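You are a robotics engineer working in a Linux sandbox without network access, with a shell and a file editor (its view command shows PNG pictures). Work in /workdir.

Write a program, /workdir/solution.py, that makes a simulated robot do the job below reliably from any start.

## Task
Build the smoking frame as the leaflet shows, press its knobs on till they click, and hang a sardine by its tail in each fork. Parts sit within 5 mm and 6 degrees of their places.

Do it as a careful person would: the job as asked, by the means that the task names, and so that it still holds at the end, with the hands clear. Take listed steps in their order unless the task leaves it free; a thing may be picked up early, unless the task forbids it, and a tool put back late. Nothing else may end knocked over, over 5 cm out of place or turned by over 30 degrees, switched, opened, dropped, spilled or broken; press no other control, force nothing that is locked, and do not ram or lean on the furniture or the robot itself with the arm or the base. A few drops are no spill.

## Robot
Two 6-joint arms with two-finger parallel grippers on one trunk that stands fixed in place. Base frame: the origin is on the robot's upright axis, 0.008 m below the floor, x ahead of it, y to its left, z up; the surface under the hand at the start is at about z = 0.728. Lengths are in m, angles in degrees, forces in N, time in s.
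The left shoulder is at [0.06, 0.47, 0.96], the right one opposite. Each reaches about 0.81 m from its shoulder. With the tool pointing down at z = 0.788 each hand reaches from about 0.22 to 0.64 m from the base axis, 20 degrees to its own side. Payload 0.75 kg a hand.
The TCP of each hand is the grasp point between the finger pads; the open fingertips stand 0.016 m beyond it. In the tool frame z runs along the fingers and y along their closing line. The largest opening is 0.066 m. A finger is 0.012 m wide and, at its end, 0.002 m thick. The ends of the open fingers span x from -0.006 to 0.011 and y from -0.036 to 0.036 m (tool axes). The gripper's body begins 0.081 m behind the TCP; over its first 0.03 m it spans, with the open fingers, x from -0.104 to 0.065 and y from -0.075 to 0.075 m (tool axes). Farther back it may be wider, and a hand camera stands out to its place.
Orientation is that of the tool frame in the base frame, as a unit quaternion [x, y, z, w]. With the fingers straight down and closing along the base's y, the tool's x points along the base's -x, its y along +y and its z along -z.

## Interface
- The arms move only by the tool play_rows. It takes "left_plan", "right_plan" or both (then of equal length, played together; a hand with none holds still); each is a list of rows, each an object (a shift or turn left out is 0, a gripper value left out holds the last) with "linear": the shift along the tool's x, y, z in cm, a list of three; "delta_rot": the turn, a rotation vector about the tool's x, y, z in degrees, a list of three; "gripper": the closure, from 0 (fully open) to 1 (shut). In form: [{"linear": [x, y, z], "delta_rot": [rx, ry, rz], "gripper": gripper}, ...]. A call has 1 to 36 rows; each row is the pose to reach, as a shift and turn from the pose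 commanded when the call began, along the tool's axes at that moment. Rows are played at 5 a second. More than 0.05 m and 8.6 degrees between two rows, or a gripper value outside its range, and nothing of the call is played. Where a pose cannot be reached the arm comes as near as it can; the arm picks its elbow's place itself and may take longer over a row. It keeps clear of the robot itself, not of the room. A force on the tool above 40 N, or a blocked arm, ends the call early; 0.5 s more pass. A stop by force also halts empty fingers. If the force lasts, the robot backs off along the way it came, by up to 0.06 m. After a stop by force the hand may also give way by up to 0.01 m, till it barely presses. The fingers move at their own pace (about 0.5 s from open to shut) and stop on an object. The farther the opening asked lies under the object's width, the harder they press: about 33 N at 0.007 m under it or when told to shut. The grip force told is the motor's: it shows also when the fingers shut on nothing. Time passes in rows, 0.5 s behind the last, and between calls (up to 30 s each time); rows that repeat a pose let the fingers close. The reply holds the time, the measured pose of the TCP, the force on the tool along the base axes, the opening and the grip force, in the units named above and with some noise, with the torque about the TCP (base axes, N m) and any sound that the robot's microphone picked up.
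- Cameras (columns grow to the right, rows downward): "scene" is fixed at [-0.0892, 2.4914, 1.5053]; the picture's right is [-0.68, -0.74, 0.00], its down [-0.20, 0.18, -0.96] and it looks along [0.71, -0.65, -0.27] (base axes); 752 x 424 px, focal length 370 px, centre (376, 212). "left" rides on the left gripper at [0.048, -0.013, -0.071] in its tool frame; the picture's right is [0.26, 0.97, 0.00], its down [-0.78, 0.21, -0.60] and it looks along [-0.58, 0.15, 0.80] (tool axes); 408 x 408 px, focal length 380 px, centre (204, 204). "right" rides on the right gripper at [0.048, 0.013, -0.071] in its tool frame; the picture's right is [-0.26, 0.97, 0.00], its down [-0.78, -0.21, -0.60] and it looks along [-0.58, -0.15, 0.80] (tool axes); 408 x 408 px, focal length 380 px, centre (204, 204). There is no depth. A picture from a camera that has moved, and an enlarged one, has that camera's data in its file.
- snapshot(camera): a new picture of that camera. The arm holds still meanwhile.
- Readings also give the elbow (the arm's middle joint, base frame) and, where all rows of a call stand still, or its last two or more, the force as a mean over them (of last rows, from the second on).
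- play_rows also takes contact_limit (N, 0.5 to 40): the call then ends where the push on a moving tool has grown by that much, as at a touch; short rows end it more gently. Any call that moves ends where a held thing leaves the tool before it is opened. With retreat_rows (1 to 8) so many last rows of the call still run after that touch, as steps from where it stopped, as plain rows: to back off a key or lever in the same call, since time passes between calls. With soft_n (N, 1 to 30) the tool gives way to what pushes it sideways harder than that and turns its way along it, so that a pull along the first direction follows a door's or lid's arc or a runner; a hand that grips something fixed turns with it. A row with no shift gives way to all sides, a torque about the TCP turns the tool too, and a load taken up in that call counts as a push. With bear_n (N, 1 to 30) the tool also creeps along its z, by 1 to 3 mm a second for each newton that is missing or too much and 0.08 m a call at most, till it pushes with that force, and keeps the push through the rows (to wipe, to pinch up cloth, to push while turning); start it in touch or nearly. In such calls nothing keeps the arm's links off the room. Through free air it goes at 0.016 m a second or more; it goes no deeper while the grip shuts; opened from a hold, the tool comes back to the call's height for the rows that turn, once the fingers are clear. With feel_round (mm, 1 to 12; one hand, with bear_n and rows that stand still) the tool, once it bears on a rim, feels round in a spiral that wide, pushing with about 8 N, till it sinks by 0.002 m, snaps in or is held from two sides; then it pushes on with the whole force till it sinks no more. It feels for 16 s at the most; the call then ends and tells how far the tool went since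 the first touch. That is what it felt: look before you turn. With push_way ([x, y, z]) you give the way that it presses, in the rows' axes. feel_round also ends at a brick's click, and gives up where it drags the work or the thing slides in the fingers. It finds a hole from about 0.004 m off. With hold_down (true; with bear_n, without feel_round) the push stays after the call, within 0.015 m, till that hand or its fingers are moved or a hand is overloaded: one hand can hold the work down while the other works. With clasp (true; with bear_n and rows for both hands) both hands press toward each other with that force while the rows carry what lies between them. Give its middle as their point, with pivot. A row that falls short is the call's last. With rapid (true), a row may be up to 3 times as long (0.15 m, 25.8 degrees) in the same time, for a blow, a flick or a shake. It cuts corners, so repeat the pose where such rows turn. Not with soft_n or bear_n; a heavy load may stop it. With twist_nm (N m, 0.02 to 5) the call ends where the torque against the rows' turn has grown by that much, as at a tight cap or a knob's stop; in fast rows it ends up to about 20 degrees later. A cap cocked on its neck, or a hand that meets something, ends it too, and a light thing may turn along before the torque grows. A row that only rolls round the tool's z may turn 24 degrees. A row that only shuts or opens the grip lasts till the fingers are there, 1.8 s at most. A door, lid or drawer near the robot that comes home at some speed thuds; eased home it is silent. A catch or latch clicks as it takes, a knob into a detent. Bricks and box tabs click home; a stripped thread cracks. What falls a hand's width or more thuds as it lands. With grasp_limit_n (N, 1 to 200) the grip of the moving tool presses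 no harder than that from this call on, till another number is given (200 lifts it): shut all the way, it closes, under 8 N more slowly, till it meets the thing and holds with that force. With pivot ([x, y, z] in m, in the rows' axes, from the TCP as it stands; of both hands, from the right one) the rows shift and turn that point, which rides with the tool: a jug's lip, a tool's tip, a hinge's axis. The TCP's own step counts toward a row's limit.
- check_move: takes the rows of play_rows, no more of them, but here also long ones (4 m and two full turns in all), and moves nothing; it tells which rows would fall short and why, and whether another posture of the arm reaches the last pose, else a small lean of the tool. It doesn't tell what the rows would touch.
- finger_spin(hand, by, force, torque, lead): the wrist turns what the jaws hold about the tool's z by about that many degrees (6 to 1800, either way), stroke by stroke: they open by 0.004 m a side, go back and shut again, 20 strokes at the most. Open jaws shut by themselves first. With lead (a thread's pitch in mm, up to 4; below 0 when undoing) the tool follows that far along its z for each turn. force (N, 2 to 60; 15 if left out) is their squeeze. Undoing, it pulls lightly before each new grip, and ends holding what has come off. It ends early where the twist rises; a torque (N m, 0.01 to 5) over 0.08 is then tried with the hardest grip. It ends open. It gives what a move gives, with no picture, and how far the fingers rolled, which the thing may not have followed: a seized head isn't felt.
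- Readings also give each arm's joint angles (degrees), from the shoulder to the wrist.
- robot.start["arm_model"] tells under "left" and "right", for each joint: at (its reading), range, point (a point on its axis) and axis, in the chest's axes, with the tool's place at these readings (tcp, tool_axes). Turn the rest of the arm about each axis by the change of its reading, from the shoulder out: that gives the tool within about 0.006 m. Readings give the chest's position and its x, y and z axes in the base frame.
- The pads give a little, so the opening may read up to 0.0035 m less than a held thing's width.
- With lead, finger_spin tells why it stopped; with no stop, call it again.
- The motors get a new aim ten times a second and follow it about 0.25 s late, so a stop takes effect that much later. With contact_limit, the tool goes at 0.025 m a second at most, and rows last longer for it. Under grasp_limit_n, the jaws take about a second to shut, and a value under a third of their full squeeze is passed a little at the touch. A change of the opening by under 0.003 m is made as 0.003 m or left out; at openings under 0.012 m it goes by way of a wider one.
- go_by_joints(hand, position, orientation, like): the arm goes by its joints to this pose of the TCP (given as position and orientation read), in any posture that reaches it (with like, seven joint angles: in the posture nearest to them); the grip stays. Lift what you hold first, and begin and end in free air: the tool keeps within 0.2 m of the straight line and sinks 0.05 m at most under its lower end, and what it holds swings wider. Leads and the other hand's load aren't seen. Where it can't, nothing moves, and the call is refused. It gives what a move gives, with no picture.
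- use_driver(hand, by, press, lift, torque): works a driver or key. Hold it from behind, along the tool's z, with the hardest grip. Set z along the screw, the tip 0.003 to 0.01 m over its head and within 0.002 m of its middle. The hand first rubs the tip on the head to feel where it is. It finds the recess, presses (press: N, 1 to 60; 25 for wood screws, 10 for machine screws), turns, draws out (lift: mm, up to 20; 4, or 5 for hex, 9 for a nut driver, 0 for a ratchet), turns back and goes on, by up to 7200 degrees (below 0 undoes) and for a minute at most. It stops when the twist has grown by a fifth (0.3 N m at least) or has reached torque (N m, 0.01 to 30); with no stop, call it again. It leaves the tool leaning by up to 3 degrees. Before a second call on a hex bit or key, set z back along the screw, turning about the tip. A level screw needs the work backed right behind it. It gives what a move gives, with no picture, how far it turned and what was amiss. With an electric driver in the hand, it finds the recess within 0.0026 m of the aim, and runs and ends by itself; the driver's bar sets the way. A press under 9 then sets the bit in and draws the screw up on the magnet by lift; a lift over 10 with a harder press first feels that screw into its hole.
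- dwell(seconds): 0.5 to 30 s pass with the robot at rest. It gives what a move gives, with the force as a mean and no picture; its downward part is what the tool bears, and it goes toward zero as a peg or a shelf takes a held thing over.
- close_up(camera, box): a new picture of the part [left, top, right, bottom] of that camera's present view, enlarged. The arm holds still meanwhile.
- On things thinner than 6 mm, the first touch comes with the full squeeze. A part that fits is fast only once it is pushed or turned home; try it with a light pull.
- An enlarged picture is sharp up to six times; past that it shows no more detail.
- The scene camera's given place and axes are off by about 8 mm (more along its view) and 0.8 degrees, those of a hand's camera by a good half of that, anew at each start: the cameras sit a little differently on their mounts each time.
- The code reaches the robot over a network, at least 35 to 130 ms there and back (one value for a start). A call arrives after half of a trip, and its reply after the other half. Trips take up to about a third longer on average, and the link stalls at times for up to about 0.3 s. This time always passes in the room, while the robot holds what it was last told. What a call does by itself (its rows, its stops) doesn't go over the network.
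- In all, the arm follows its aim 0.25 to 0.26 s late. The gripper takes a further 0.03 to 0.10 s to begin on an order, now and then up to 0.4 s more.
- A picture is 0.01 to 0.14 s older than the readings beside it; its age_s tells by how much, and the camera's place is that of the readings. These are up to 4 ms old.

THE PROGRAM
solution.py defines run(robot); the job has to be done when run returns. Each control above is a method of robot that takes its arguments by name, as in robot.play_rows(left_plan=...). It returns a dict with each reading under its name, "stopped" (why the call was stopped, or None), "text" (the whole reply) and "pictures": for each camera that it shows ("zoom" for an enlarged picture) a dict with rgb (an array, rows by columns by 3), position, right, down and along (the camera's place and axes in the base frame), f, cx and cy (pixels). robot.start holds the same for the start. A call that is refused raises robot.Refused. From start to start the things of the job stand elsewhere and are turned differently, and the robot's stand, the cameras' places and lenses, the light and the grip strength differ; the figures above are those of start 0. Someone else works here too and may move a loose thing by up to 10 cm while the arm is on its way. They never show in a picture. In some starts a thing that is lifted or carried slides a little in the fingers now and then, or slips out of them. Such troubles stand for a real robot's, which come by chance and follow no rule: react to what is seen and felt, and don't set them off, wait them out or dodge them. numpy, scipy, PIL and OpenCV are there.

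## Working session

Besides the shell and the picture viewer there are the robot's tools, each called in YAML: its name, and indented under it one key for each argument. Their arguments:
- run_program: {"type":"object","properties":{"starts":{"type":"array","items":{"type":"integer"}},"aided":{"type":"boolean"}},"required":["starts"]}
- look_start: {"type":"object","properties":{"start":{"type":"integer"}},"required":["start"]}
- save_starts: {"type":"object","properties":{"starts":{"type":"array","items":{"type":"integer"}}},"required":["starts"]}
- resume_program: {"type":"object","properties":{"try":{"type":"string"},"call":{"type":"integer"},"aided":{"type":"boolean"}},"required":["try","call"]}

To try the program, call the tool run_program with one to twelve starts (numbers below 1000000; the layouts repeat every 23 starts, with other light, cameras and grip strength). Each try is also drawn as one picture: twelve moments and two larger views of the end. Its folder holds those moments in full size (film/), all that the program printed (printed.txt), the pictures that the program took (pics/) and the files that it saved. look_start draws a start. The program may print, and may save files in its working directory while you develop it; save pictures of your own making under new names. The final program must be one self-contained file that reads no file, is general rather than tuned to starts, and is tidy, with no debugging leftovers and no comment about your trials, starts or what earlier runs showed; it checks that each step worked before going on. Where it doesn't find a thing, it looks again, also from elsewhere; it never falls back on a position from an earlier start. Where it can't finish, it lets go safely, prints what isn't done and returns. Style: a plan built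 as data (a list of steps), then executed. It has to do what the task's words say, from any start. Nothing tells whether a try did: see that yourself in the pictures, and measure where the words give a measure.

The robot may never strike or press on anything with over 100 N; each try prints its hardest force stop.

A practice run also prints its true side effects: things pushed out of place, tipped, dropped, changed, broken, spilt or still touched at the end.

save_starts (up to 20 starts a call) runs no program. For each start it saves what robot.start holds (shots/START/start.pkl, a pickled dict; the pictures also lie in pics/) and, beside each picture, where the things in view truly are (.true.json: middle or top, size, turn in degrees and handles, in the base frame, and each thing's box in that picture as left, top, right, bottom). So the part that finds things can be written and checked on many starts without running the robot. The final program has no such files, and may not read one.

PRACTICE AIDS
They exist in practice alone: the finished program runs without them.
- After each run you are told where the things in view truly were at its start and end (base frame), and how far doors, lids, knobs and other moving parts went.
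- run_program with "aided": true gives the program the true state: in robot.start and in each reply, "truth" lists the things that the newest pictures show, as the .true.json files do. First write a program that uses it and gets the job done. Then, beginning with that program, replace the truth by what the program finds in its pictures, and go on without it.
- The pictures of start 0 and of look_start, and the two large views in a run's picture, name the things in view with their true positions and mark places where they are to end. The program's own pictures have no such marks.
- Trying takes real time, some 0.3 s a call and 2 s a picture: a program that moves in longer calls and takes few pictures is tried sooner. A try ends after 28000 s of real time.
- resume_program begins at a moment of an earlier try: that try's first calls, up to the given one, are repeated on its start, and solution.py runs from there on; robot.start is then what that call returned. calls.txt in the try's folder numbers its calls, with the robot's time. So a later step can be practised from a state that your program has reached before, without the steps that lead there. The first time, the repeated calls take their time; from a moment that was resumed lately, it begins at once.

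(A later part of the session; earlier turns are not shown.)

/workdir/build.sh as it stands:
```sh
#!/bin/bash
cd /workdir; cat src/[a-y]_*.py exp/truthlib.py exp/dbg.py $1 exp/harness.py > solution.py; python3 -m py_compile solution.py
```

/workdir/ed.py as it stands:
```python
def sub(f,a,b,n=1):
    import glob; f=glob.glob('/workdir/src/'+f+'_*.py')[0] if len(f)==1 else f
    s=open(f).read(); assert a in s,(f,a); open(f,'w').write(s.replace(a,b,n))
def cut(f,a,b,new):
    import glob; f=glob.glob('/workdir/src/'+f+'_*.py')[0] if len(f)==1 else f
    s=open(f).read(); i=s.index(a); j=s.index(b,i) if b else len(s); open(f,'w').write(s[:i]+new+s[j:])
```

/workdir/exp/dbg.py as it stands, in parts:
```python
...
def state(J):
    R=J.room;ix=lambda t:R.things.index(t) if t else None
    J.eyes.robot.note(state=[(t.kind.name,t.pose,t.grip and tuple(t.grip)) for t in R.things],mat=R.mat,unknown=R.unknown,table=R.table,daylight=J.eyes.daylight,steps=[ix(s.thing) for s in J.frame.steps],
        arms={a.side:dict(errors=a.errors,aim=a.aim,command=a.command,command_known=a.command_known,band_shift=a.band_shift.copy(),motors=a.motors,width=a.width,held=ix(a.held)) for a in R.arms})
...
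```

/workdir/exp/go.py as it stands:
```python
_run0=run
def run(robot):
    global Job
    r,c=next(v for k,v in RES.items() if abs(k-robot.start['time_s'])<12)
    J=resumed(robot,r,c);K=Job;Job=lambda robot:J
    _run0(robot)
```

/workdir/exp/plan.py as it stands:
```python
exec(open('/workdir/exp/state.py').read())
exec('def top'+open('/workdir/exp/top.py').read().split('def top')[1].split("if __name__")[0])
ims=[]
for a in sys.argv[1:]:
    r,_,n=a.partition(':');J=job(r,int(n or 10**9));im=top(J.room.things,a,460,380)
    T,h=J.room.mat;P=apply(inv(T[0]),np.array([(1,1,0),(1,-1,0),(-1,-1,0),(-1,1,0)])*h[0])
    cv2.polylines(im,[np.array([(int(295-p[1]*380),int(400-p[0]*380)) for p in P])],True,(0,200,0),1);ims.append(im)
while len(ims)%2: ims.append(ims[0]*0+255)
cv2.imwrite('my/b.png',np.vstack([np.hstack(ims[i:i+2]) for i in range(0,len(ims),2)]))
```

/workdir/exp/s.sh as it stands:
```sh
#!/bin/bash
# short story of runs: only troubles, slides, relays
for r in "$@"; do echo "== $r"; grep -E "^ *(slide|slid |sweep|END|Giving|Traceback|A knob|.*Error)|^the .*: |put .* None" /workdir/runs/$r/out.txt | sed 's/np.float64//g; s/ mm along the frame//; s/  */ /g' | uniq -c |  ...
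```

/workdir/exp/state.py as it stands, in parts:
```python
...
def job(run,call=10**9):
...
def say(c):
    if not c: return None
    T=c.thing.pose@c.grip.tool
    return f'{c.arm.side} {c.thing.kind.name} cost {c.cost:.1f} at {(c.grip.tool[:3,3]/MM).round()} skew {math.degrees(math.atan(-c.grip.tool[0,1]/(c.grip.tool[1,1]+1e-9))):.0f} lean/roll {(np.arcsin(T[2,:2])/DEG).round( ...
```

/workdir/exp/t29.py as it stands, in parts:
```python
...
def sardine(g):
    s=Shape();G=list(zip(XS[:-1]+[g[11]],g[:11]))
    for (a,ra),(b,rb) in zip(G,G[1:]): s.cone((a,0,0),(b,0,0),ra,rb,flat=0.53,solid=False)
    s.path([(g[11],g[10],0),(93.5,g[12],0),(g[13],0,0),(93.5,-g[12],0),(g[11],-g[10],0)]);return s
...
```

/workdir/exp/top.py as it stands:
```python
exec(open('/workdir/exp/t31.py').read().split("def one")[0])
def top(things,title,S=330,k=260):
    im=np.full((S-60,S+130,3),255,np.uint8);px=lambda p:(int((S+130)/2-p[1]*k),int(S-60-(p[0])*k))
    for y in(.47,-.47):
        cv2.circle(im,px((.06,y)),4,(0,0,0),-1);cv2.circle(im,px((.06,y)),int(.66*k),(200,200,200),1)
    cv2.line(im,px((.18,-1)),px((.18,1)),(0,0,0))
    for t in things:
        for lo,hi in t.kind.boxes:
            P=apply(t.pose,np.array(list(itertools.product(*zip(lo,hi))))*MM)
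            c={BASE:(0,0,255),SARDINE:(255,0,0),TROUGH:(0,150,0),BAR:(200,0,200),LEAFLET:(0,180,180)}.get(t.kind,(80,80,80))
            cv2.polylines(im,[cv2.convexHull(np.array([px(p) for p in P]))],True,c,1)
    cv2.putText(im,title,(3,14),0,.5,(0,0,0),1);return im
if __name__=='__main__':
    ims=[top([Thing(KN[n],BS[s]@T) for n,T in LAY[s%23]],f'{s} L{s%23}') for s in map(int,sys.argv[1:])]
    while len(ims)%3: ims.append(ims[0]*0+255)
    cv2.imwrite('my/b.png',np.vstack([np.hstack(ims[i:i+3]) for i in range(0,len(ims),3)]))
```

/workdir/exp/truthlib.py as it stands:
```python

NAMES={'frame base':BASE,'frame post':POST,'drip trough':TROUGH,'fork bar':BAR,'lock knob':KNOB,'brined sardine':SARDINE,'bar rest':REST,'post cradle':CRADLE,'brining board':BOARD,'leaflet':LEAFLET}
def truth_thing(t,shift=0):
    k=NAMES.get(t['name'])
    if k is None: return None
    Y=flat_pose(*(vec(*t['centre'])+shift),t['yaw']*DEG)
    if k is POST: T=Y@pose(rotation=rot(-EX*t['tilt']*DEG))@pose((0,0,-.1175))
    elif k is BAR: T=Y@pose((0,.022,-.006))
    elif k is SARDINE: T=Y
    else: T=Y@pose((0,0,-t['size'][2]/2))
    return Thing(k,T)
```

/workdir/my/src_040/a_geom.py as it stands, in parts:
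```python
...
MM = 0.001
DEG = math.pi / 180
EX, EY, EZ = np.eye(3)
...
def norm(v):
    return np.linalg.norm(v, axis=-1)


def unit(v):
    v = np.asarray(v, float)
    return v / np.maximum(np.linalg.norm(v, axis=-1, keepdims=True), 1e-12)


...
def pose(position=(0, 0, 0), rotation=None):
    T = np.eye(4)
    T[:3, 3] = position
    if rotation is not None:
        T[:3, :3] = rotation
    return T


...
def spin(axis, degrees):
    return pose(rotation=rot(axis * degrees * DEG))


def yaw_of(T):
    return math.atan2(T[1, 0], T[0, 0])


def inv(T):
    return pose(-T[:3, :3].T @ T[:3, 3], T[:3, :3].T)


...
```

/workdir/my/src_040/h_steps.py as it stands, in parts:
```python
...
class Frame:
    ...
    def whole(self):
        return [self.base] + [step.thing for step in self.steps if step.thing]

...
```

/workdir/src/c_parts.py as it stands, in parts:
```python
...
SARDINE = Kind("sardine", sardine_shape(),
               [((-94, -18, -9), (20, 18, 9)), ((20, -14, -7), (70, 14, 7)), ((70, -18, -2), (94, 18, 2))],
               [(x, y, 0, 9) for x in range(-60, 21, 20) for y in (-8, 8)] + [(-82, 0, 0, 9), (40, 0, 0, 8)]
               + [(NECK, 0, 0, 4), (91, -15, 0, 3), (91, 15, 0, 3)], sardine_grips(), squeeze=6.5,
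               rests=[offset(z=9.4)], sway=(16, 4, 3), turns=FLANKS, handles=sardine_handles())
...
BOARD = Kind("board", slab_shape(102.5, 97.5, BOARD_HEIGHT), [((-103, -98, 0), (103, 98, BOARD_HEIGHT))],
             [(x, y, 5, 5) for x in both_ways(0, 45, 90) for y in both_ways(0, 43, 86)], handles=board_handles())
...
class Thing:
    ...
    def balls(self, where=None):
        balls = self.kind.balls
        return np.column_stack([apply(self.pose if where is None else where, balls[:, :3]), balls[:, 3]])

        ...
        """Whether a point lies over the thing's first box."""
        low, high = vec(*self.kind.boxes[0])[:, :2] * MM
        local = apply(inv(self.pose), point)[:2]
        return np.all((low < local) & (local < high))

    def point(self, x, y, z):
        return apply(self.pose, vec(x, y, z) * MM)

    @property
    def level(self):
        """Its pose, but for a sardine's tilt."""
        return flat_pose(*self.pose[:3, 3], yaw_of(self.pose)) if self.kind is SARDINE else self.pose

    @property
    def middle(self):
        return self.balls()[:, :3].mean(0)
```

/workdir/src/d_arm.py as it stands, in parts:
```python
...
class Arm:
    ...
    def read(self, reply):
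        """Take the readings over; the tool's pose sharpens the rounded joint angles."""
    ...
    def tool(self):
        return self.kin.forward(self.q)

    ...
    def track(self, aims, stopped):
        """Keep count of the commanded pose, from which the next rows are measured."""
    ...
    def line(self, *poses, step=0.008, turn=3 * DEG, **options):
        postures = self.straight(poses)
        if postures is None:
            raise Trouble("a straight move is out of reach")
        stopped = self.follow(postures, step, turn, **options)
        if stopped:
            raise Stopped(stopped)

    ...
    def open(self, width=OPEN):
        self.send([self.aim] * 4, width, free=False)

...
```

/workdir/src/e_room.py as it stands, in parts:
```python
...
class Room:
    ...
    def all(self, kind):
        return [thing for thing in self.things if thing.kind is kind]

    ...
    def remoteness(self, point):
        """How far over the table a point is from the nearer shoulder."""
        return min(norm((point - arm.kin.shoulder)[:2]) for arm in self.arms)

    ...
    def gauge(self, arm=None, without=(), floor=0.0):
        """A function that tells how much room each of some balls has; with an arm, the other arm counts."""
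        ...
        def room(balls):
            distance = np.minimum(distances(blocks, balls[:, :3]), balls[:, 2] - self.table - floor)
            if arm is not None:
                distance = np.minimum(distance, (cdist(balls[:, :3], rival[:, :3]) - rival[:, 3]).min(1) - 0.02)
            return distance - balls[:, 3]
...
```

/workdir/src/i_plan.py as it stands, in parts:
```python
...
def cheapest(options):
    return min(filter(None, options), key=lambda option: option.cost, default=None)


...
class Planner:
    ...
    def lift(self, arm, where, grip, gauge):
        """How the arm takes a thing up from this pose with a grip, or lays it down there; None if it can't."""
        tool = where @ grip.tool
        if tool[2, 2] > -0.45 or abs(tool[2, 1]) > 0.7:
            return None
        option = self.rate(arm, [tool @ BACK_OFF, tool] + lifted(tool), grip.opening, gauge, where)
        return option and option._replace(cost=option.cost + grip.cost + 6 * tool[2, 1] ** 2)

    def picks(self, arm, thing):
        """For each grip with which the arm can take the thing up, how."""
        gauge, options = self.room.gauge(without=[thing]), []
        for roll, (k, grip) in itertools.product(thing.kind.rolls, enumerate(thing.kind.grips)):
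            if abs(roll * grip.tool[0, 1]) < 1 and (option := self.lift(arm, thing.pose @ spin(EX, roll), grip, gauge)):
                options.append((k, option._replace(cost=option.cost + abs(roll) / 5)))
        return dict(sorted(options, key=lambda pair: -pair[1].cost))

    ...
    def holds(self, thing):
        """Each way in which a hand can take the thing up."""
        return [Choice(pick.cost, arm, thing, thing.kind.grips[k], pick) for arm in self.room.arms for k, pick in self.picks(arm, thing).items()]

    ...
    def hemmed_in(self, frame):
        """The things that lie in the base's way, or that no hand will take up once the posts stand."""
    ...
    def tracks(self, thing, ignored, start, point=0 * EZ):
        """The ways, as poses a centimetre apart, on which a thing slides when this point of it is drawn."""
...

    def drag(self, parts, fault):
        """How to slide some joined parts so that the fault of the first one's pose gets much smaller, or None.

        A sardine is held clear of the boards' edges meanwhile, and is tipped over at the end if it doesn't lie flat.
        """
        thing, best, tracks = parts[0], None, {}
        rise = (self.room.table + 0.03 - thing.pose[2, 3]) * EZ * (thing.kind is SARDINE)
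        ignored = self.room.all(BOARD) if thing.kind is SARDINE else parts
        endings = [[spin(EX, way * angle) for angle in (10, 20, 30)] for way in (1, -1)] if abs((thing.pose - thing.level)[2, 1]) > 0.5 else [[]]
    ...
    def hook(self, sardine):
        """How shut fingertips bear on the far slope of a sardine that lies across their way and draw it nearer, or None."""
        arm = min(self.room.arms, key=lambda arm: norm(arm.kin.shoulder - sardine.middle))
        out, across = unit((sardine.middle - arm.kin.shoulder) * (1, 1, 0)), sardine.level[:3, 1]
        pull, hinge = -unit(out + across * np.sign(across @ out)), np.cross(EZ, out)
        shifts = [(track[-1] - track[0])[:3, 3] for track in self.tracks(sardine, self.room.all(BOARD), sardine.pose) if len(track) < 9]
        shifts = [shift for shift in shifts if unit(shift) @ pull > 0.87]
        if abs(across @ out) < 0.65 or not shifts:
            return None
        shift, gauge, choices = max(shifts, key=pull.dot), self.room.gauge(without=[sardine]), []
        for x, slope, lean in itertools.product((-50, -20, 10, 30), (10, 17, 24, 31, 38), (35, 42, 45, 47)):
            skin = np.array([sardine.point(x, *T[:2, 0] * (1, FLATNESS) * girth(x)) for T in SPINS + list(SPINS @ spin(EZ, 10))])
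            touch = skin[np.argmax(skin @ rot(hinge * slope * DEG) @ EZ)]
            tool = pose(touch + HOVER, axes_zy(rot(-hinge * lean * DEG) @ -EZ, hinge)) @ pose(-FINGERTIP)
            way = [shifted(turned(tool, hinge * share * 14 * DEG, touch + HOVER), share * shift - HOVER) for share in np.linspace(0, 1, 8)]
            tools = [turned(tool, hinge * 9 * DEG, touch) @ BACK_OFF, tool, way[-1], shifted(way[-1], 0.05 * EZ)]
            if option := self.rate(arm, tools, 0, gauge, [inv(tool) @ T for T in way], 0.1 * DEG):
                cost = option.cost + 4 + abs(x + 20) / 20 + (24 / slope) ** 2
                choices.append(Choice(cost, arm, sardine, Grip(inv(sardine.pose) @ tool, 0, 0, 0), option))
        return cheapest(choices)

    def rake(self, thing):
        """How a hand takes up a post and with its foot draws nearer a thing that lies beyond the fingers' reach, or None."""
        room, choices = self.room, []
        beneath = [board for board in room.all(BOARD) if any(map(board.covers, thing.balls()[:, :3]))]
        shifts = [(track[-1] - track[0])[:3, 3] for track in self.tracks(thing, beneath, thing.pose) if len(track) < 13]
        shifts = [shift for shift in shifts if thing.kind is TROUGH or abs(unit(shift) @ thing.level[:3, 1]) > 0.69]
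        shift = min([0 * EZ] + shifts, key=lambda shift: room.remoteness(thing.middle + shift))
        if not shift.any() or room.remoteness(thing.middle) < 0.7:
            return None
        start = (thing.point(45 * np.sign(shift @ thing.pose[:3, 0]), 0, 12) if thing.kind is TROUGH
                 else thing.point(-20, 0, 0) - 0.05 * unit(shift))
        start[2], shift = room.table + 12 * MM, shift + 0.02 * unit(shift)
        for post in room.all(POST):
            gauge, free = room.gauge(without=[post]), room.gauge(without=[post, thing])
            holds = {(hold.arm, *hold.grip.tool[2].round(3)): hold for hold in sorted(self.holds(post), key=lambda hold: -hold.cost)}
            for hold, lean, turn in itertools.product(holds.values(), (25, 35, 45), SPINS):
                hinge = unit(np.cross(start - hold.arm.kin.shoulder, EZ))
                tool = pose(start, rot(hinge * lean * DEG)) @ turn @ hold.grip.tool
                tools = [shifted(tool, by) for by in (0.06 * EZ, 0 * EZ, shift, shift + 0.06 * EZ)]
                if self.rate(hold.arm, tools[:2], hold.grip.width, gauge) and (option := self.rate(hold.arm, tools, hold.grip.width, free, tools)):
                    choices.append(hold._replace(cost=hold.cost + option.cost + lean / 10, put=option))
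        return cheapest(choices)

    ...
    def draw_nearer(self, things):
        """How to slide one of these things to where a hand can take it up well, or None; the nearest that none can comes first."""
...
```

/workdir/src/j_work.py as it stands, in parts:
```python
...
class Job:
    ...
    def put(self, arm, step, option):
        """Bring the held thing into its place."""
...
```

```bash
cd /workdir; cat src/e_room.py
```

```text
# ---------------------------------------------------------------------------
# The room: what the arms have to keep clear of, and ways through it
# ---------------------------------------------------------------------------

def gripper_balls():
    """Balls (x, y, z, radius, share of the opening) that cover the gripper in the tool's frame."""
    balls = []
    for side in (1, -1):
        for xs, y, z, r in (((-1, 3, 7.4), 0.8, 15, 1.1), ((-1.5, 7), 2.5, 10, 2.1), ((-3, 7), 4.8, 2, 3.5),
                            ((-6, 8), 7.8, -9, 5.5), ((-9, 8), 12.5, -25, 8.5), ((-15, 12), 16, -42, 11),
                            ((-19, 0, 18), 18, -58, 12), ((-10, 8), 18, -76, 13)):
            balls += [(x, side * y, z, r, side * 500) for x in xs]
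    balls += [(x, y, -100, 20, 0) for x in (-15, 12) for y in (-58, -29, 0, 29, 58)]
    balls += [(-84, y, z, 22, 0) for y in (-8, 8) for z in (-105, -130)]
    balls += [(-50, 0, -135, 25, 0), (0, 0, -140, 38, 0), (0, 0, -195, 42, 0), (54, -13, -80, 15, 0), (54, 13, -80, 15, 0)]
    return np.array(balls, float) * MM


def block(T, low, high):
    """An obstacle: a box given by two corners (mm) in the frame T."""
    low, high = vec(*low) * MM, vec(*high) * MM
    return inv(T @ pose((low + high) / 2)), np.abs(high - low) / 2


def distances(blocks, points):
    """How far each point is from the nearest of the blocks; below zero inside one."""
    frames, halves = blocks
    x, y, z = (np.abs(frames[:, k, :3] @ points.T + frames[:, k, 3:]) - halves[:, k, None] for k in range(3))
    outside = np.maximum(x, 0) ** 2 + np.maximum(y, 0) ** 2 + np.maximum(z, 0) ** 2
    return np.sqrt(outside.min(0)) + np.minimum(np.maximum(np.maximum(x, y), z).min(0), 0)


def bundle(blocks):
    return [np.array(part) for part in zip(*blocks)]


class Room:
    GRIPPER = gripper_balls()
    TRUNK_FRONT, TRUNK_TOP = 0.185, 0.838
    TRUNK = [block(pose((TRUNK_FRONT, 0, TRUNK_TOP)), (-580, -620, -63), (0, 620, 0)),
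             block(np.eye(4), (-300, -90, 833), (-90, 90, 1600))]
    CLUTTER = 0.03   # a thing of this height may lie anywhere

    def __init__(self, arms):
        self.arms = arms
        self.table = 0.722
        self.things, self.mat = [], None
        self.unknown = self.unseen(-2000, 2000)
        self.rng = np.random.default_rng(0)

    def unseen(self, right, left, near=0):
        """Obstacles that stand for an unknown part of the table (mm): low things in front and tall ones behind."""
        return [block(pose(self.table * EZ), (max(x, near), right, 0), (2000, left, height)) for x, height in ((0, 80), (590, 280))]

    def all(self, kind):
        return [thing for thing in self.things if thing.kind is kind]

    def other(self, arm):
        return next(a for a in self.arms if a is not arm)

    def remoteness(self, point):
        """How far over the table a point is from the nearer shoulder."""
        return min(norm((point - arm.kin.shoulder)[:2]) for arm in self.arms)

    def holder(self):
        return next((arm for arm in self.arms if arm.held), None)

    def hand_balls(self, tool, width):
        centres = self.GRIPPER[:, :3] + np.outer(self.GRIPPER[:, 4], EY) * width
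        return np.column_stack([apply(tool, centres), self.GRIPPER[:, 3]])

    def headroom(self, tool, width):
        """How far the hand is above the mat and the boards."""
        balls = self.hand_balls(tool, width)
        boards = bundle(self.unknown + [b for board in self.all(BOARD) for b in board.blocks()])
        over = distances(boards, balls[:, :3] * (1, 1, 0) + (self.table + 5 * MM) * EZ) < balls[:, 3] + 2 * MM
        return (balls[:, 2] - balls[:, 3] - self.table - BOARD_HEIGHT * MM * over).min()

    def balls(self, arm, q, width, load=None):
        tool, points, _ = arm.kin.chain(q)
        links = np.vstack([np.linspace(points[1], points[2], 7)[2:], np.linspace(points[2], points[3], 9)[1:]])
        balls = [self.hand_balls(tool, width), np.column_stack([links, np.full(len(links), 0.042)])]
        if load is not None:
            balls.append(np.column_stack([apply(tool, load[:, :3]), load[:, 3]]))
        return np.vstack(balls)

    def blocks(self, without):
        return bundle(self.TRUNK + self.unknown + [b for t in self.things if t not in without for b in t.blocks()])

    def gauge(self, arm=None, without=(), floor=0.0):
        """A function that tells how much room each of some balls has; with an arm, the other arm counts."""
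        blocks = self.blocks(without)
        if arm is not None:
            other = self.other(arm)
            rival = np.vstack([self.balls(other, q, other.width) for q in [other.q] + other.bound_for])

        def room(balls):
            distance = np.minimum(distances(blocks, balls[:, :3]), balls[:, 2] - self.table - floor)
            if arm is not None:
                distance = np.minimum(distance, (cdist(balls[:, :3], rival[:, :3]) - rival[:, 3]).min(1) - 0.02)
            return distance - balls[:, 3]
        return room


class Route:
    """The search for postures that lead an arm, with what it holds, through free air to a goal."""

    MARGIN = 0.03
    BACKMOST = -45 * DEG                  # how far a shoulder may lean back
    STRAIGHTEST = 40 * DEG                # how far an elbow may stretch
    SWING = vec(1, 1, 1, 0.5, 0.5, 0.4)   # how much each joint moves the hand

    def __init__(self, room, arm, goal):
        self.room, self.arm, self.rng = room, arm, room.rng
        self.gauge = room.gauge(arm, [arm.held], Room.CLUTTER)
        self.load = arm.held.load() if arm.held else np.zeros((0, 4))
        self.start, self.goal = arm.q, goal
        self.ends = [(q, self.clearance(q) - 2 * MM) for q in (self.start, goal)]
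        self.daring = None

    def clearance(self, q):
        balls = self.room.balls(self.arm, q, self.arm.width if self.arm.held else Arm.OPEN, self.load)
        links, load = np.split(balls[len(Room.GRIPPER):], [len(balls) - len(Room.GRIPPER) - len(self.load)])
        return min(self.gauge(balls).min(), cdist(links[:, :3], load[:, :3]).min(initial=1) - 0.05)

    def risks(self, q):
        """What would make a slip of the load worse: its height, and that together with its nearness to the mat's edge."""
        middle = apply(self.arm.kin.forward(q), self.load[:, :3].mean(0))
        return middle[2] + vec(0, 2 * max(distances(self.room.mat, middle[None])[0], -0.28))

    def free(self, a, b):
        """Whether the way between two postures has room; near a tight end, it only has to lead out."""
        steps = np.linspace(b, a, 2 + int(np.abs((b - a) * self.SWING).max() / DEG))
        return all(self.clearance(q) >= min([self.MARGIN] + [has + 0.04 * np.abs(q - end).max() for end, has in self.ends])
                   and (self.daring is None or all(self.risks(q) < self.daring)) for q in [b, *self.rng.permutation(steps[1:])])

    def allows(self, q):
        return (q is not None and self.arm.kin.slack(q) > 5 * DEG and abs(q[4]) > 15 * DEG
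                and q[1] > self.BACKMOST and q[2] > self.STRAIGHTEST)

    def escapes(self, q):
        """Postures above and behind this one."""
        T, kin = self.arm.kin.forward(q), self.arm.kin
        inward = unit((kin.shoulder - T[:3, 3]) * (1, 1, 0))
        return [kin.nearest(shifted(T, by * way), q) for by in (0.05, 0.1, 0.2) for way in (EZ, EZ + inward, -T[:3, 2])]

    def find(self):
        """A way that keeps a load as low and as far over the table as may be, or None."""
        for leeway in (0.04, 0.1, 0.2) if self.arm.held else ():
            self.daring = np.maximum(self.risks(self.start), self.risks(self.goal)) + leeway
            if way := self.search():
                return way
        self.daring = None
        return self.search()

    def search(self):
        """Grow a tree of ways from each end till two meet; None if they don't."""
        if self.free(self.start, self.goal):
            return [self.goal]
        trees = [[self.start]], [[self.goal]]
        first = [q for pair in zip(self.escapes(self.start), self.escapes(self.goal)) for q in pair]
        for k in range(2500):
            tree, facing = trees[k % 2], trees[1 - k % 2]
            q = first[k] if k < len(first) else (
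                tree[self.rng.integers(len(tree))][-1] + self.rng.normal(size=6) * self.rng.uniform(2, 20) * DEG / self.SWING)
            if not self.allows(q):
                continue
            near, far = (min(ways, key=lambda way: norm((way[-1] - q) * self.SWING)) for ways in (tree, facing))
            if self.free(near[-1], q):
                tree.append(near + [q])
                if self.free(far[-1], q):
                    way = near + [q] + far[::-1]
                    return self.shortened(way[::-1] if k % 2 else way)
                if len(tree) > 150:
                    break
        return None

    def shortened(self, way):
        if len(way) == 1:
            return []
        k = next(k for k in range(len(way) - 1, 0, -1) if k == 1 or self.free(way[0], way[k]))
        return [way[k]] + self.shortened(way[k:])
```

View /workdir/my/b.png

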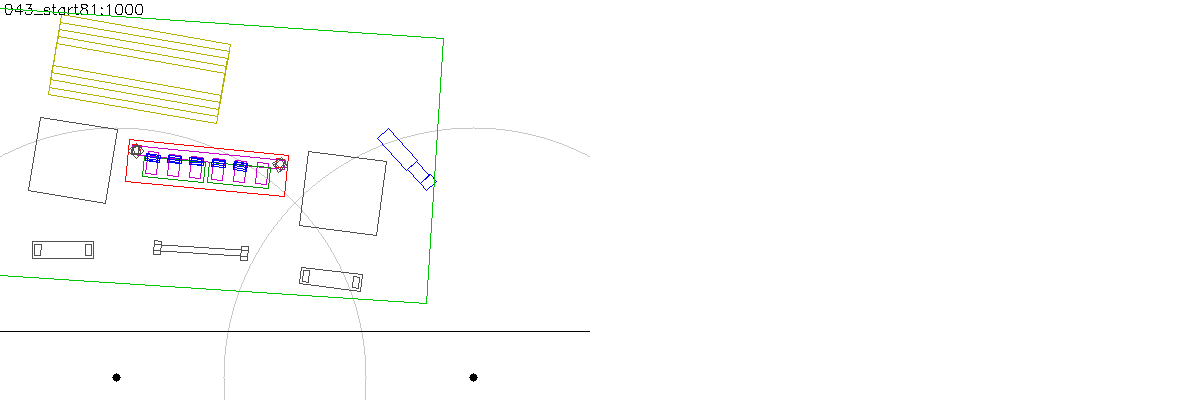

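```bash
cd /workdir; grep -n "unknown\|unseen\|\.mat\b" src/*.py | cut -c1-220; cat > exp/t80.py <<'E'
exec(open('/workdir/exp/state.py').read())
for n in (1000,):
    J=job('043_start81',n);P=J.planner;R=J.room
    t=[t for t in R.all(SARDINE) if t not in J.frame.whole()][0]
    print(R.table,t.pose.round(3));print([(inv(a)[:3,3].round(2),b.round(2)) for a,b in R.unknown])
    arm=[a for a in R.arms if a.side=='right'][0]
    g=R.gauge(without=[t]); free=lambda b: np.ones(len(b))
    for gr in SARDINE.grips:
        o=P.lift(arm,t.pose,gr,free)
        if o:
            b=R.balls(arm,o.postures[1],gr.opening);s=g(b)/b[:,3];k=s.argmin();print(round(o.cost,1),(gr.tool[:3,3]/MM).round(),k,s[k].round(2),b[k].round(4))
E
python3 exp/t80.py 2>&1 | tail -40
```

```text
src/a_geom.py:114:    """The change of a function for one sigma of each unknown."""
src/b_vision.py:199:    """A shape in a picture; place(x) is its pose in the camera's frame for the unknowns x."""
src/b_vision.py:273:    """Pull the outlines onto the nearest edges; the unknowns are expected within sigma of zero."""
src/b_vision.py:294:    The unknowns are a twist in that frame and a slight turn of the camera at each of its stands.
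src/d_arm.py:33:    # The arm's unknown errors, each with the size to be expected of it.
src/e_room.py:49:        self.things, self.mat = [], None
src/e_room.py:50:        self.unknown = self.unseen(-2000, 2000)
src/e_room.py:53:    def unseen(self, right, left, near=0):
src/e_room.py:54:        """Obstacles that stand for an unknown part of the table (mm): low things in front and tall ones behind."""
src/e_room.py:77:        boards = bundle(self.unknown + [b for board in self.all(BOARD) for b in board.blocks()])
src/e_room.py:90:        return bundle(self.TRUNK + self.unknown + [b for t in self.things if t not in without for b in t.blocks()])
src/e_room.py:131:        return middle[2] + vec(0, 2 * max(distances(self.room.mat, middle[None])[0], -0.28))
src/f_survey.py:42:        """On a plane, -1 where the colour is that of the ground, 1 where it is not and 0 where unseen."""
src/f_survey.py:211:    def unknowns(self, arm):
src/f_survey.py:212:        """Where the arm's errors and the base's place stand among all unknowns."""
src/f_survey.py:226:            rates = [slopes(term, x[self.unknowns(arm)], doubt[self.unknowns(arm)]) for arm, term in terms]
src/f_survey.py:227:            misses = [term(x[self.unknowns(arm)]) for arm, term in terms]
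src/f_survey.py:232:                    index = self.unknowns(arm)
src/f_survey.py:240:        self.misses = [np.sqrt(np.mean(term(x[self.unknowns(arm)]) ** 2)) for arm, term in terms]  # DEBUG
src/f_survey.py:242:            arm.learn(x[self.unknowns(arm)][:-4])
src/f_survey.py:249:        index = self.unknowns(arm)
src/g_eyes.py:99:        room.mat = bundle([block(mat, (*-half, -999), (*half, 999))])
src/g_eyes.py:101:        room.unknown = room.unseen(left, 2000) + room.unseen(-2000, right) + room.unseen(right, left, far)
src/g_eyes.py:102:        plain[chart.distances(room.mat, room.table) > 0] = -1
src/g_eyes.py:163:        allowed = chart.distances(room.mat, room.table) < -0.012
src/g_eyes.py:195:        """Find all that is still unknown on the table, with new looks for what is missing."""
src/g_eyes.py:201:            if room.mat is None:
src/g_eyes.py:223:            pictures = self.sweep(points[(distances(room.mat, points) < 0) & (cdist(points[:, :2], thing.balls()[:, :2]).min(1) < radius)], views)
src/i_plan.py:186:                if np.any(distances(blocks, points) < least) or distances(self.room.mat, points).max() > 0:
src/i_plan.py:312:        free = np.minimum(chart.distances(room.blocks([thing]), room.table + 0.01), -chart.distances(room.mat, room.table))
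0.7280309043810743 [[-0.734  0.67   0.117  0.632]
 [-0.68  -0.721 -0.137 -0.295]
 [-0.008 -0.18   0.984  0.736]
 [ 0.     0.     0.     1.   ]]
[(array([1.  , 1.47, 0.77]), array([1.  , 0.53, 0.04])), (array([1.3 , 1.47, 0.87]), array([0.7 , 0.53, 0.14])), (array([ 1.  , -1.24,  0.77]), array([1.  , 0.76, 0.04])), (array([ 1.3 , -1.24,  0.87]), array([0.7 , 0.76, 0.14])), (array([1.56, 0.23, 0.77]), array([0.44, 0.71, 0.04])), (array([1.56, 0.23, 0.87]), array([0.44, 0.71, 0.14]))]
2.2 [-14.   0.   9.] 0 -2.41 [ 0.662 -0.3    0.727  0.001]
2.0 [-19.   0.  11.] 20 -2.85 [ 0.661 -0.3    0.726  0.001]
1.7 [-13.   0.   8.] 0 -2.61 [ 0.663 -0.299  0.726  0.001]
1.3 [-17.   0.  10.] 20 -3.24 [ 0.662 -0.3    0.726  0.001]
1.9 [-11.   0.   6.] 0 -2.63 [ 0.664 -0.298  0.726  0.001]
1.7 [-15.   0.   9.] 20 -3.48 [ 0.663 -0.299  0.725  0.001]
2.3 [-10.   0.   4.] 0 -2.48 [ 0.664 -0.298  0.726  0.001]
2.3 [-13.   0.   8.] 20 -3.48 [ 0.664 -0.298  0.725  0.001]
5.0 [-29.   0.   9.] 0 -2.31 [ 0.673 -0.289  0.727  0.001]
2.4 [-28.   0.   8.] 0 -2.5 [ 0.674 -0.289  0.726  0.001]
2.1 [-32.   0.  10.] 20 -3.14 [ 0.673 -0.29   0.726  0.001]
2.5 [-26.   0.   6.] 0 -2.53 [ 0.675 -0.288  0.726  0.001]
2.3 [-30.   0.   9.] 20 -3.37 [ 0.674 -0.289  0.725  0.001]
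2.9 [-25.   0.   4.] 0 -2.38 [ 0.675 -0.287  0.727  0.001]
2.9 [-28.   0.   8.] 20 -3.37 [ 0.675 -0.288  0.725  0.001]
4.8 [ 4.  0. 10.] 0 -2.0 [ 0.646 -0.313  0.727  0.001]
6.0 [-1.  0. 11.] 20 -2.22 [ 0.645 -0.314  0.727  0.001]
2.6 [6. 0. 9.] 0 -2.34 [ 0.646 -0.312  0.727  0.001]
2.1 [ 1.  0. 11.] 20 -2.77 [ 0.645 -0.313  0.726  0.001]
2.5 [7. 0. 8.] 0 -2.53 [ 0.647 -0.312  0.726  0.001]
2.1 [ 3.  0. 10.] 20 -3.16 [ 0.646 -0.312  0.726  0.001]
2.8 [9. 0. 6.] 0 -2.55 [ 0.648 -0.311  0.726  0.001]
2.7 [5. 0. 9.] 20 -3.4 [ 0.647 -0.311  0.725  0.001]
3.2 [10.  0.  4.] 0 -2.41 [ 0.649 -0.31   0.727  0.001]
3.2 [7. 0. 8.] 20 -3.4 [ 0.648 -0.311  0.725  0.001]
```

```bash
cd /workdir; export PYTHONPATH=.; python3 - <<'E'
from ed import *
sub('c','''    @property
    def middle(self):''','''    @property
    def rolls(self):
        """Those of its kind; a sardine that lies a little tilted may be gripped as if it lay flat."""
        tilt = math.atan(-self.pose[2, 1] / self.pose[2, 2]) / DEG if self.kind is SARDINE else 0
        return (0, tilt) if 3 < abs(tilt) < 22 else self.kind.rolls

    @property
    def middle(self):''')
sub('i','itertools.product(thing.kind.rolls,','itertools.product(thing.rolls,')
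E
cat off.py | head -20; cat > exp/t80.py <<'E'
exec(open('/workdir/exp/state.py').read())
for n in (825,870,900,930,970,1000,1040,1075,1110,1140,1170):
    J=job('043_start81',n);P=J.planner;R=J.room
    t=[t for t in R.all(SARDINE) if t not in J.frame.whole()][0]
    H=P.holds(t)
    print(n,t.pose[:3,3].round(3),round(yaw_of(t.pose)/DEG),np.round(t.rolls),(t.pose@spin(EX,t.rolls[-1]))[2,:2].round(2),len(H),say(cheapest(H)))
E
./build.sh exp/none.py; python3 exp/t80.py 2>&1 | tail -12;  python3 exp/plan.py 043_start26:60 043_start26 043_start57:60 043_start57 2>&1 | tail -3
```

```text
"""offline: loads the sources and a run"""
import glob,time
from dev import *
for f in sorted(glob.glob('/workdir/src/[a-y]_*.py')): exec(compile(open(f).read(),f,'exec'))
class Fake:
    def __init__(s,log,pics):
        s.start=dict(log[0]['reply']); s.start['pictures']={p['cam']:dict(p,rgb=rgb(p)) for p in pics if p['n']==0}
    def note(s,**kw): pass
def notes(log,key): return [e['kw'] for e in log if e['name']=='note' and key in e['kw']]
def truths(log,upto=None):
    out=[]
    for e in log:
        if upto is not None and e['n']>upto: break
        r=e['reply']
        if r and r.get('truth'):
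            t=r['truth']; t=t if isinstance(t,list) else [x for v in t.values() for x in v]
            for x in t:
                out=[o for o in out if not(o['name']==x['name'] and np.linalg.norm(np.subtract(o['centre'],x['centre']))<0.015)]+[x]
    return out
def setup(run,cls=None,cal=True):
Traceback (most recent call last):
  File "/workdir/exp/t80.py", line 1, in <module>
    exec(open('/workdir/exp/state.py').read())
    ~~~~^^^^^^^^^^^^^^^^^^^^^^^^^^^^^^^^^^^^^^
  File "<string>", line 3, in <module>
  File "/workdir/off.py", line 3, in <module>
    from dev import *
  File "/workdir/dev.py", line 2, in <module>
    import numpy as np,cv2
ModuleNotFoundError: No module named 'cv2'
  File "/workdir/dev.py", line 2, in <module>
    import numpy as np,cv2
ModuleNotFoundError: No module named 'cv2'
```

```bash
cd /workdir; echo $PYTHONPATH; grep -n "def rolls" src/c_parts.py; python3 exp/t80.py 2>&1 | tail -12;  python3 exp/plan.py 043_start26:60 043_start26 043_start57:60 043_start57 2>&1 | tail -3
```

```text
314:    def rolls(self):
825 [ 0.66  -0.224  0.736] -131 [0. 8.] [-0.02  0.  ] 12 right sardine cost 4.6 at [-13.   0.   8.] skew -0 lean/roll [31. -8.] q [ 18.  64.  51.  24.  41. 134.]
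870 [ 0.638 -0.254  0.736] -130 [0. 9.] [-0.01  0.  ] 3 right sardine cost 5.0 at [-32.   0.  10.] skew 0 lean/roll [-30.   9.] q [ 17.  61.  57.  26.  39. -50.]
900 [ 0.644 -0.284  0.737] -130 [ 0. 11.] [-0.02  0.  ] 23 right sardine cost 3.2 at [-17.   0.  10.] skew 0 lean/roll [-31.  11.] q [ 13.  57.  64.  31.  38. -58.]
930 [ 0.62  -0.28   0.735] -131 [0. 9.] [-0.02  0.  ] 13 right sardine cost 3.0 at [-14.   0.   9.] skew -0 lean/roll [21. -9.] q [ 16.  56.  64.  17.  43. 136.]
970 [ 0.594 -0.287  0.736] -142 [0. 7.] [-0.02  0.  ] 31 right sardine cost 1.9 at [-19.   0.  11.] skew 0 lean/roll [-21.   7.] q [ 17.  50.  75.  14.  36. -31.]
1000 [ 0.632 -0.295  0.736] -137 [ 0. 10.] [-0.01  0.  ] 25 right sardine cost 2.9 at [-19.   0.  11.] skew 0 lean/roll [-20.  10.] q [ 15.  58.  59.  14.  46. -36.]
1040 [ 0.61  -0.279  0.736] -145 [ 0. 12.] [-0.01  0.  ] 18 right sardine cost 3.0 at [-19.   0.  11.] skew 0 lean/roll [-20.  12.] q [ 18.  54.  68.  10.  39. -24.]
1075 [ 0.64  -0.289  0.738] -145 [ 0. 11.] [-0.02 -0.  ] 24 right sardine cost 3.1 at [-19.   0.  11.] skew 0 lean/roll [-21.  11.] q [ 16.  59.  57.  10.  45. -26.]
1110 [ 0.672 -0.29   0.737] -144 [0. 9.] [-0.02 -0.  ] 18 right sardine cost 3.3 at [-17.   0.  10.] skew 0 lean/roll [-31.   9.] q [ 13.  61.  57.  21.  35. -37.]
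1140 [ 0.654 -0.265  0.736] -144 [0. 7.] [-0.02 -0.  ] 19 right sardine cost 2.5 at [-17.   0.  10.] skew 0 lean/roll [-31.   7.] q [ 16.  58.  62.  20.  32. -34.]
1170 [ 0.654 -0.239  0.737] -125 [0. 6.] [-0.03  0.  ] 10 right sardine cost 3.3 at [-15.   0.   9.] skew 0 lean/roll [-43.   6.] q [ 14.  60.  64.  56.  33. -83.]
                             ~~~^^^^^^^^^^^^^^^^^^^
  File "<string>", line 8, in job
IndexError: list index out of range
```

```bash
cd /workdir; grep -n "try" runs/043_start26/out.txt | head -4; grep -n "try" runs/043_start57/out.txt | head -6; exp/s.sh 043_start{26,57} | cut -c1-200
```

```text
27:the clearing of the posts' surroundings try 0.5 call 119
32:the clearing of the posts' surroundings try 1.0 call 131
40:the clearing of the posts' surroundings try 1.5 call 165
50:the post at -190 mm along the frame try 0.5 call 194
29:the clearing of the posts' surroundings try 0.5 call 121
36:the clearing of the posts' surroundings try 1.0 call 141
46:the clearing of the posts' surroundings try 1.5 call 178
53:the post at -190 mm along the frame try 0.5 call 208
72:the post at +190 mm along the frame try 0.5 call 246
91:the trough at -86 mm along the frame try 0.5 call 297
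== 043_start26
 sweep 19 119
 slide RAKE left sardine 7.2 [array([0.728, 0.12 , 0.934]), array([0.728, 0.12 , 0.874]), array([0.663, 0.008, 0.874]), array([0.6
 sweep 6 181
 sweep 5 194
 put -145 right None call 761
 slide PUSH right sardine 5.8 [-23. -8. 31.] [36. 68. 42. 3. 26. -5.] call 831
 sweep 6 853
 sweep 5 865
 put 145 right None call 874
     14 the sardine at +145: no hand can bring it
Giving up: the sardine at +145 keeps failing
END 965 cpu 308
== 043_start57
 sweep 19 121
 slide RAKE right trough 5.2 [array([ 0.706, -0.119, 0.93 ]), array([ 0.706, -0.119, 0.87 ]), array([ 0.651, -0.214, 0.87 ]), arra
 sweep 6 157
 slide RAKE right trough 3.7 [array([ 0.67 , -0.187, 0.907]), array([ 0.67 , -0.187, 0.847]), array([ 0.632, -0.219, 0.847]), arra
 sweep 5 190
 sweep 5 208
 slide right post 45.9 [-6. -2. 57.] [-60. -0.] [ 20. 54. 78. -73. -27. 55.] call 342
 slid [0.6165 0.0354 0.7224] -95.14102390053837
 sweep 6 374
 slide left post 40.4 [-6. 2. 57.] [-60. 0.] [ 13. 50. 86. -74. -34. 49.] call 374
 slid [0.5724 0.0342 0.7229] -78.8171719597282
 sweep 6 413
     13 the trough at +86: no hand can bring it
Giving up: the trough at +86 keeps failing
END 414 cpu 156
```

```bash
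cd /workdir; python3 exp/plan.py 043_start26:119 043_start26 043_start57:121 043_start57:208 2>&1 | tail -3
```

```text
(no output)
```

View /workdir/my/b.png

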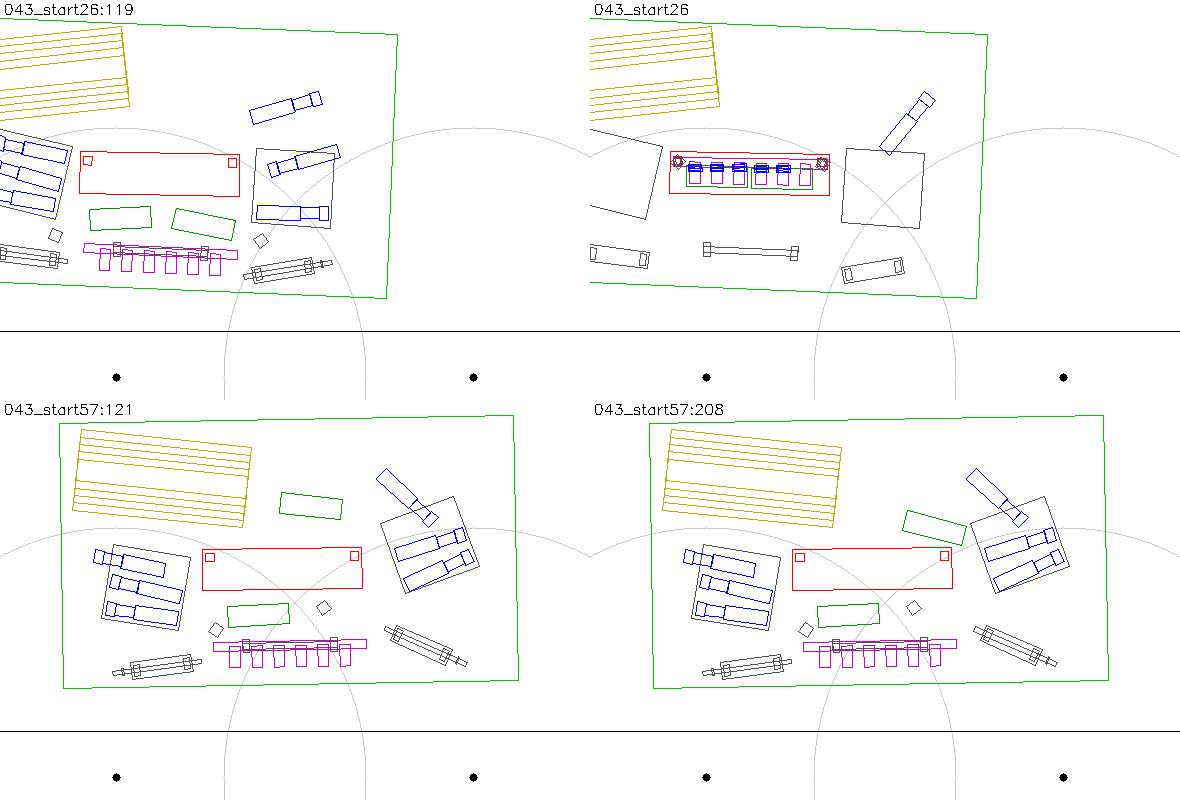

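```bash
cd /workdir; python3 - <<'E'
from ed import *
sub('i','''        shifts = [(track[-1] - track[0])[:3, 3] for track in self.tracks(thing, beneath, thing.pose) if len(track) < 13]
        shifts = [shift for shift in shifts if thing.kind''','''        shifts = self.shifts(thing, beneath, 0.12) + self.shifts(thing, room.all(BOARD) + room.all(SARDINE), 0.04)
        shifts = [shift for shift in shifts if thing.kind''')
sub('i','''        shifts = [(track[-1] - track[0])[:3, 3] for track in self.tracks(sardine, self.room.all(BOARD), sardine.pose) if len(track) < 9]
        shifts = [shift for shift in shifts if unit(shift) @ pull > 0.87]
''','''        shifts = [shift for shift in self.shifts(sardine, self.room.all(BOARD), 0.08) if unit(shift) @ pull > 0.87]
''')
sub('i','''    def drag(self, parts, fault):''','''    def shifts(self, thing, ignored, longest):
        """By how much a thing can be slid in a straight line."""
        shifts = ((track[-1] - track[0])[:3, 3] for track in self.tracks(thing, ignored, thing.pose))
        return [shift for shift in shifts if norm(shift) < longest]

    def drag(self, parts, fault):''')
E
cat > exp/t81.py <<'E'
exec(open('/workdir/exp/state.py').read())
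for run,n in (('043_start26',119),('043_start26',194),('043_start57',121),('043_start57',208)):
    J=job(run,n);P=J.planner;R=J.room
    H=P.hemmed_in(J.frame)
    for t in H:
        print(run,n,t.kind.name,t.pose[:3,3].round(3),round(R.remoteness(t.middle),3),say(cheapest(P.holds(t))),say(P.draw_nearer([t])))
        c=P.rake(t);print('   rake',c and (c.arm.side,[T[:3,3].round(3) for T in c.put.way]))
E
python3 exp/t81.py 2>&1 | tail -20; cat exp/res.sh
```

```text
043_start26 119 sardine [0.77  0.024 0.738] 0.838 None None
   rake ('left', [array([0.728, 0.12 , 0.934]), array([0.728, 0.12 , 0.874]), array([0.663, 0.008, 0.874]), array([0.663, 0.008, 0.934])])
043_start26 119 sardine [0.658 0.696 0.747] 0.639 left sardine cost 4.2 at [-42.   0.   8.] skew 0 lean/roll [29. -0.] q [ -9.  65.  46. -31.  62. -98.] left sardine cost 5.1 at [-27.   2.  13.] skew -0 lean/roll [-15.  -8.] q [-16.  62.  47. -12.  58.  69.] n 4
   rake None
043_start26 194 sardine [ 0.629 -0.024  0.747] 0.724 None right sardine cost 5.8 at [-22.  -8.  31.] skew -68 lean/roll [-45.  -0.] q [36. 67. 42.  3. 25. -5.] n 8
   rake ('right', [array([ 0.613, -0.036,  0.912]), array([ 0.613, -0.036,  0.852]), array([ 0.548, -0.149,  0.852]), array([ 0.548, -0.149,  0.912])])
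043_start26 194 sardine [ 0.728 -0.058  0.736] 0.785 None None
   rake ('right', [array([ 0.693, -0.052,  0.934]), array([ 0.693, -0.052,  0.874]), array([ 0.655, -0.085,  0.874]), array([ 0.655, -0.085,  0.934])])
043_start57 121 trough [ 0.773 -0.042  0.721] 0.831 None None
   rake ('right', [array([ 0.706, -0.119,  0.93 ]), array([ 0.706, -0.119,  0.87 ]), array([ 0.651, -0.214,  0.87 ]), array([ 0.651, -0.214,  0.93 ])])
043_start57 121 sardine [ 0.672 -0.357  0.742] 0.622 None right sardine cost 14.9 at [-70.  -5.  12.] skew 25 lean/roll [30. -8.] q [ 25.  59.  59. -34.  50. -86.] n 4
   rake None
043_start57 121 sardine [ 0.794 -0.296  0.735] 0.753 None right sardine cost 25.3 at [48. -6. 16.] skew -26 lean/roll [-41.  -8.] q [ 11.  68.  45.   4.  25. -17.] n 8
   rake ('right', [array([ 0.789, -0.298,  0.93 ]), array([ 0.789, -0.298,  0.87 ]), array([ 0.739, -0.298,  0.87 ]), array([ 0.739, -0.298,  0.93 ])])
043_start57 208 trough [ 0.716 -0.131  0.722] 0.737 None None
   rake ('right', [array([ 0.649, -0.198,  0.907]), array([ 0.649, -0.198,  0.847]), array([ 0.641, -0.248,  0.847]), array([ 0.641, -0.248,  0.907])])
043_start57 208 sardine [ 0.672 -0.357  0.742] 0.622 None right sardine cost 14.9 at [-70.  -5.  12.] skew 25 lean/roll [30. -8.] q [ 25.  59.  59. -34.  50. -86.] n 4
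   rake None
043_start57 208 sardine [ 0.794 -0.296  0.735] 0.753 None right sardine cost 25.3 at [48. -6. 16.] skew -26 lean/roll [-41.  -8.] q [ 11.  68.  45.   4.  25. -17.] n 8
   rake ('right', [array([ 0.789, -0.298,  0.93 ]), array([ 0.789, -0.298,  0.87 ]), array([ 0.739, -0.298,  0.87 ]), array([ 0.739, -0.298,  0.93 ])])
#!/bin/bash
# res.sh run:call ... : build a program that goes on from these moments
cd /workdir; python3 - "$@" > exp/_res.py <<'P'
import sys
R={}
for a in sys.argv[1:]:
    r,c=a.split(':');R[float(open(f'runs/{r}/calls.txt').read().split('\n')[int(c)-1].split()[1])]=(r,int(c))
print('RES=',R)
P
cat exp/_res.py; ./build.sh "exp/res.py exp/_res.py exp/go.py"
```

```bash
cd /workdir; ./build.sh exp/none.py
```

```text
(no output)
```

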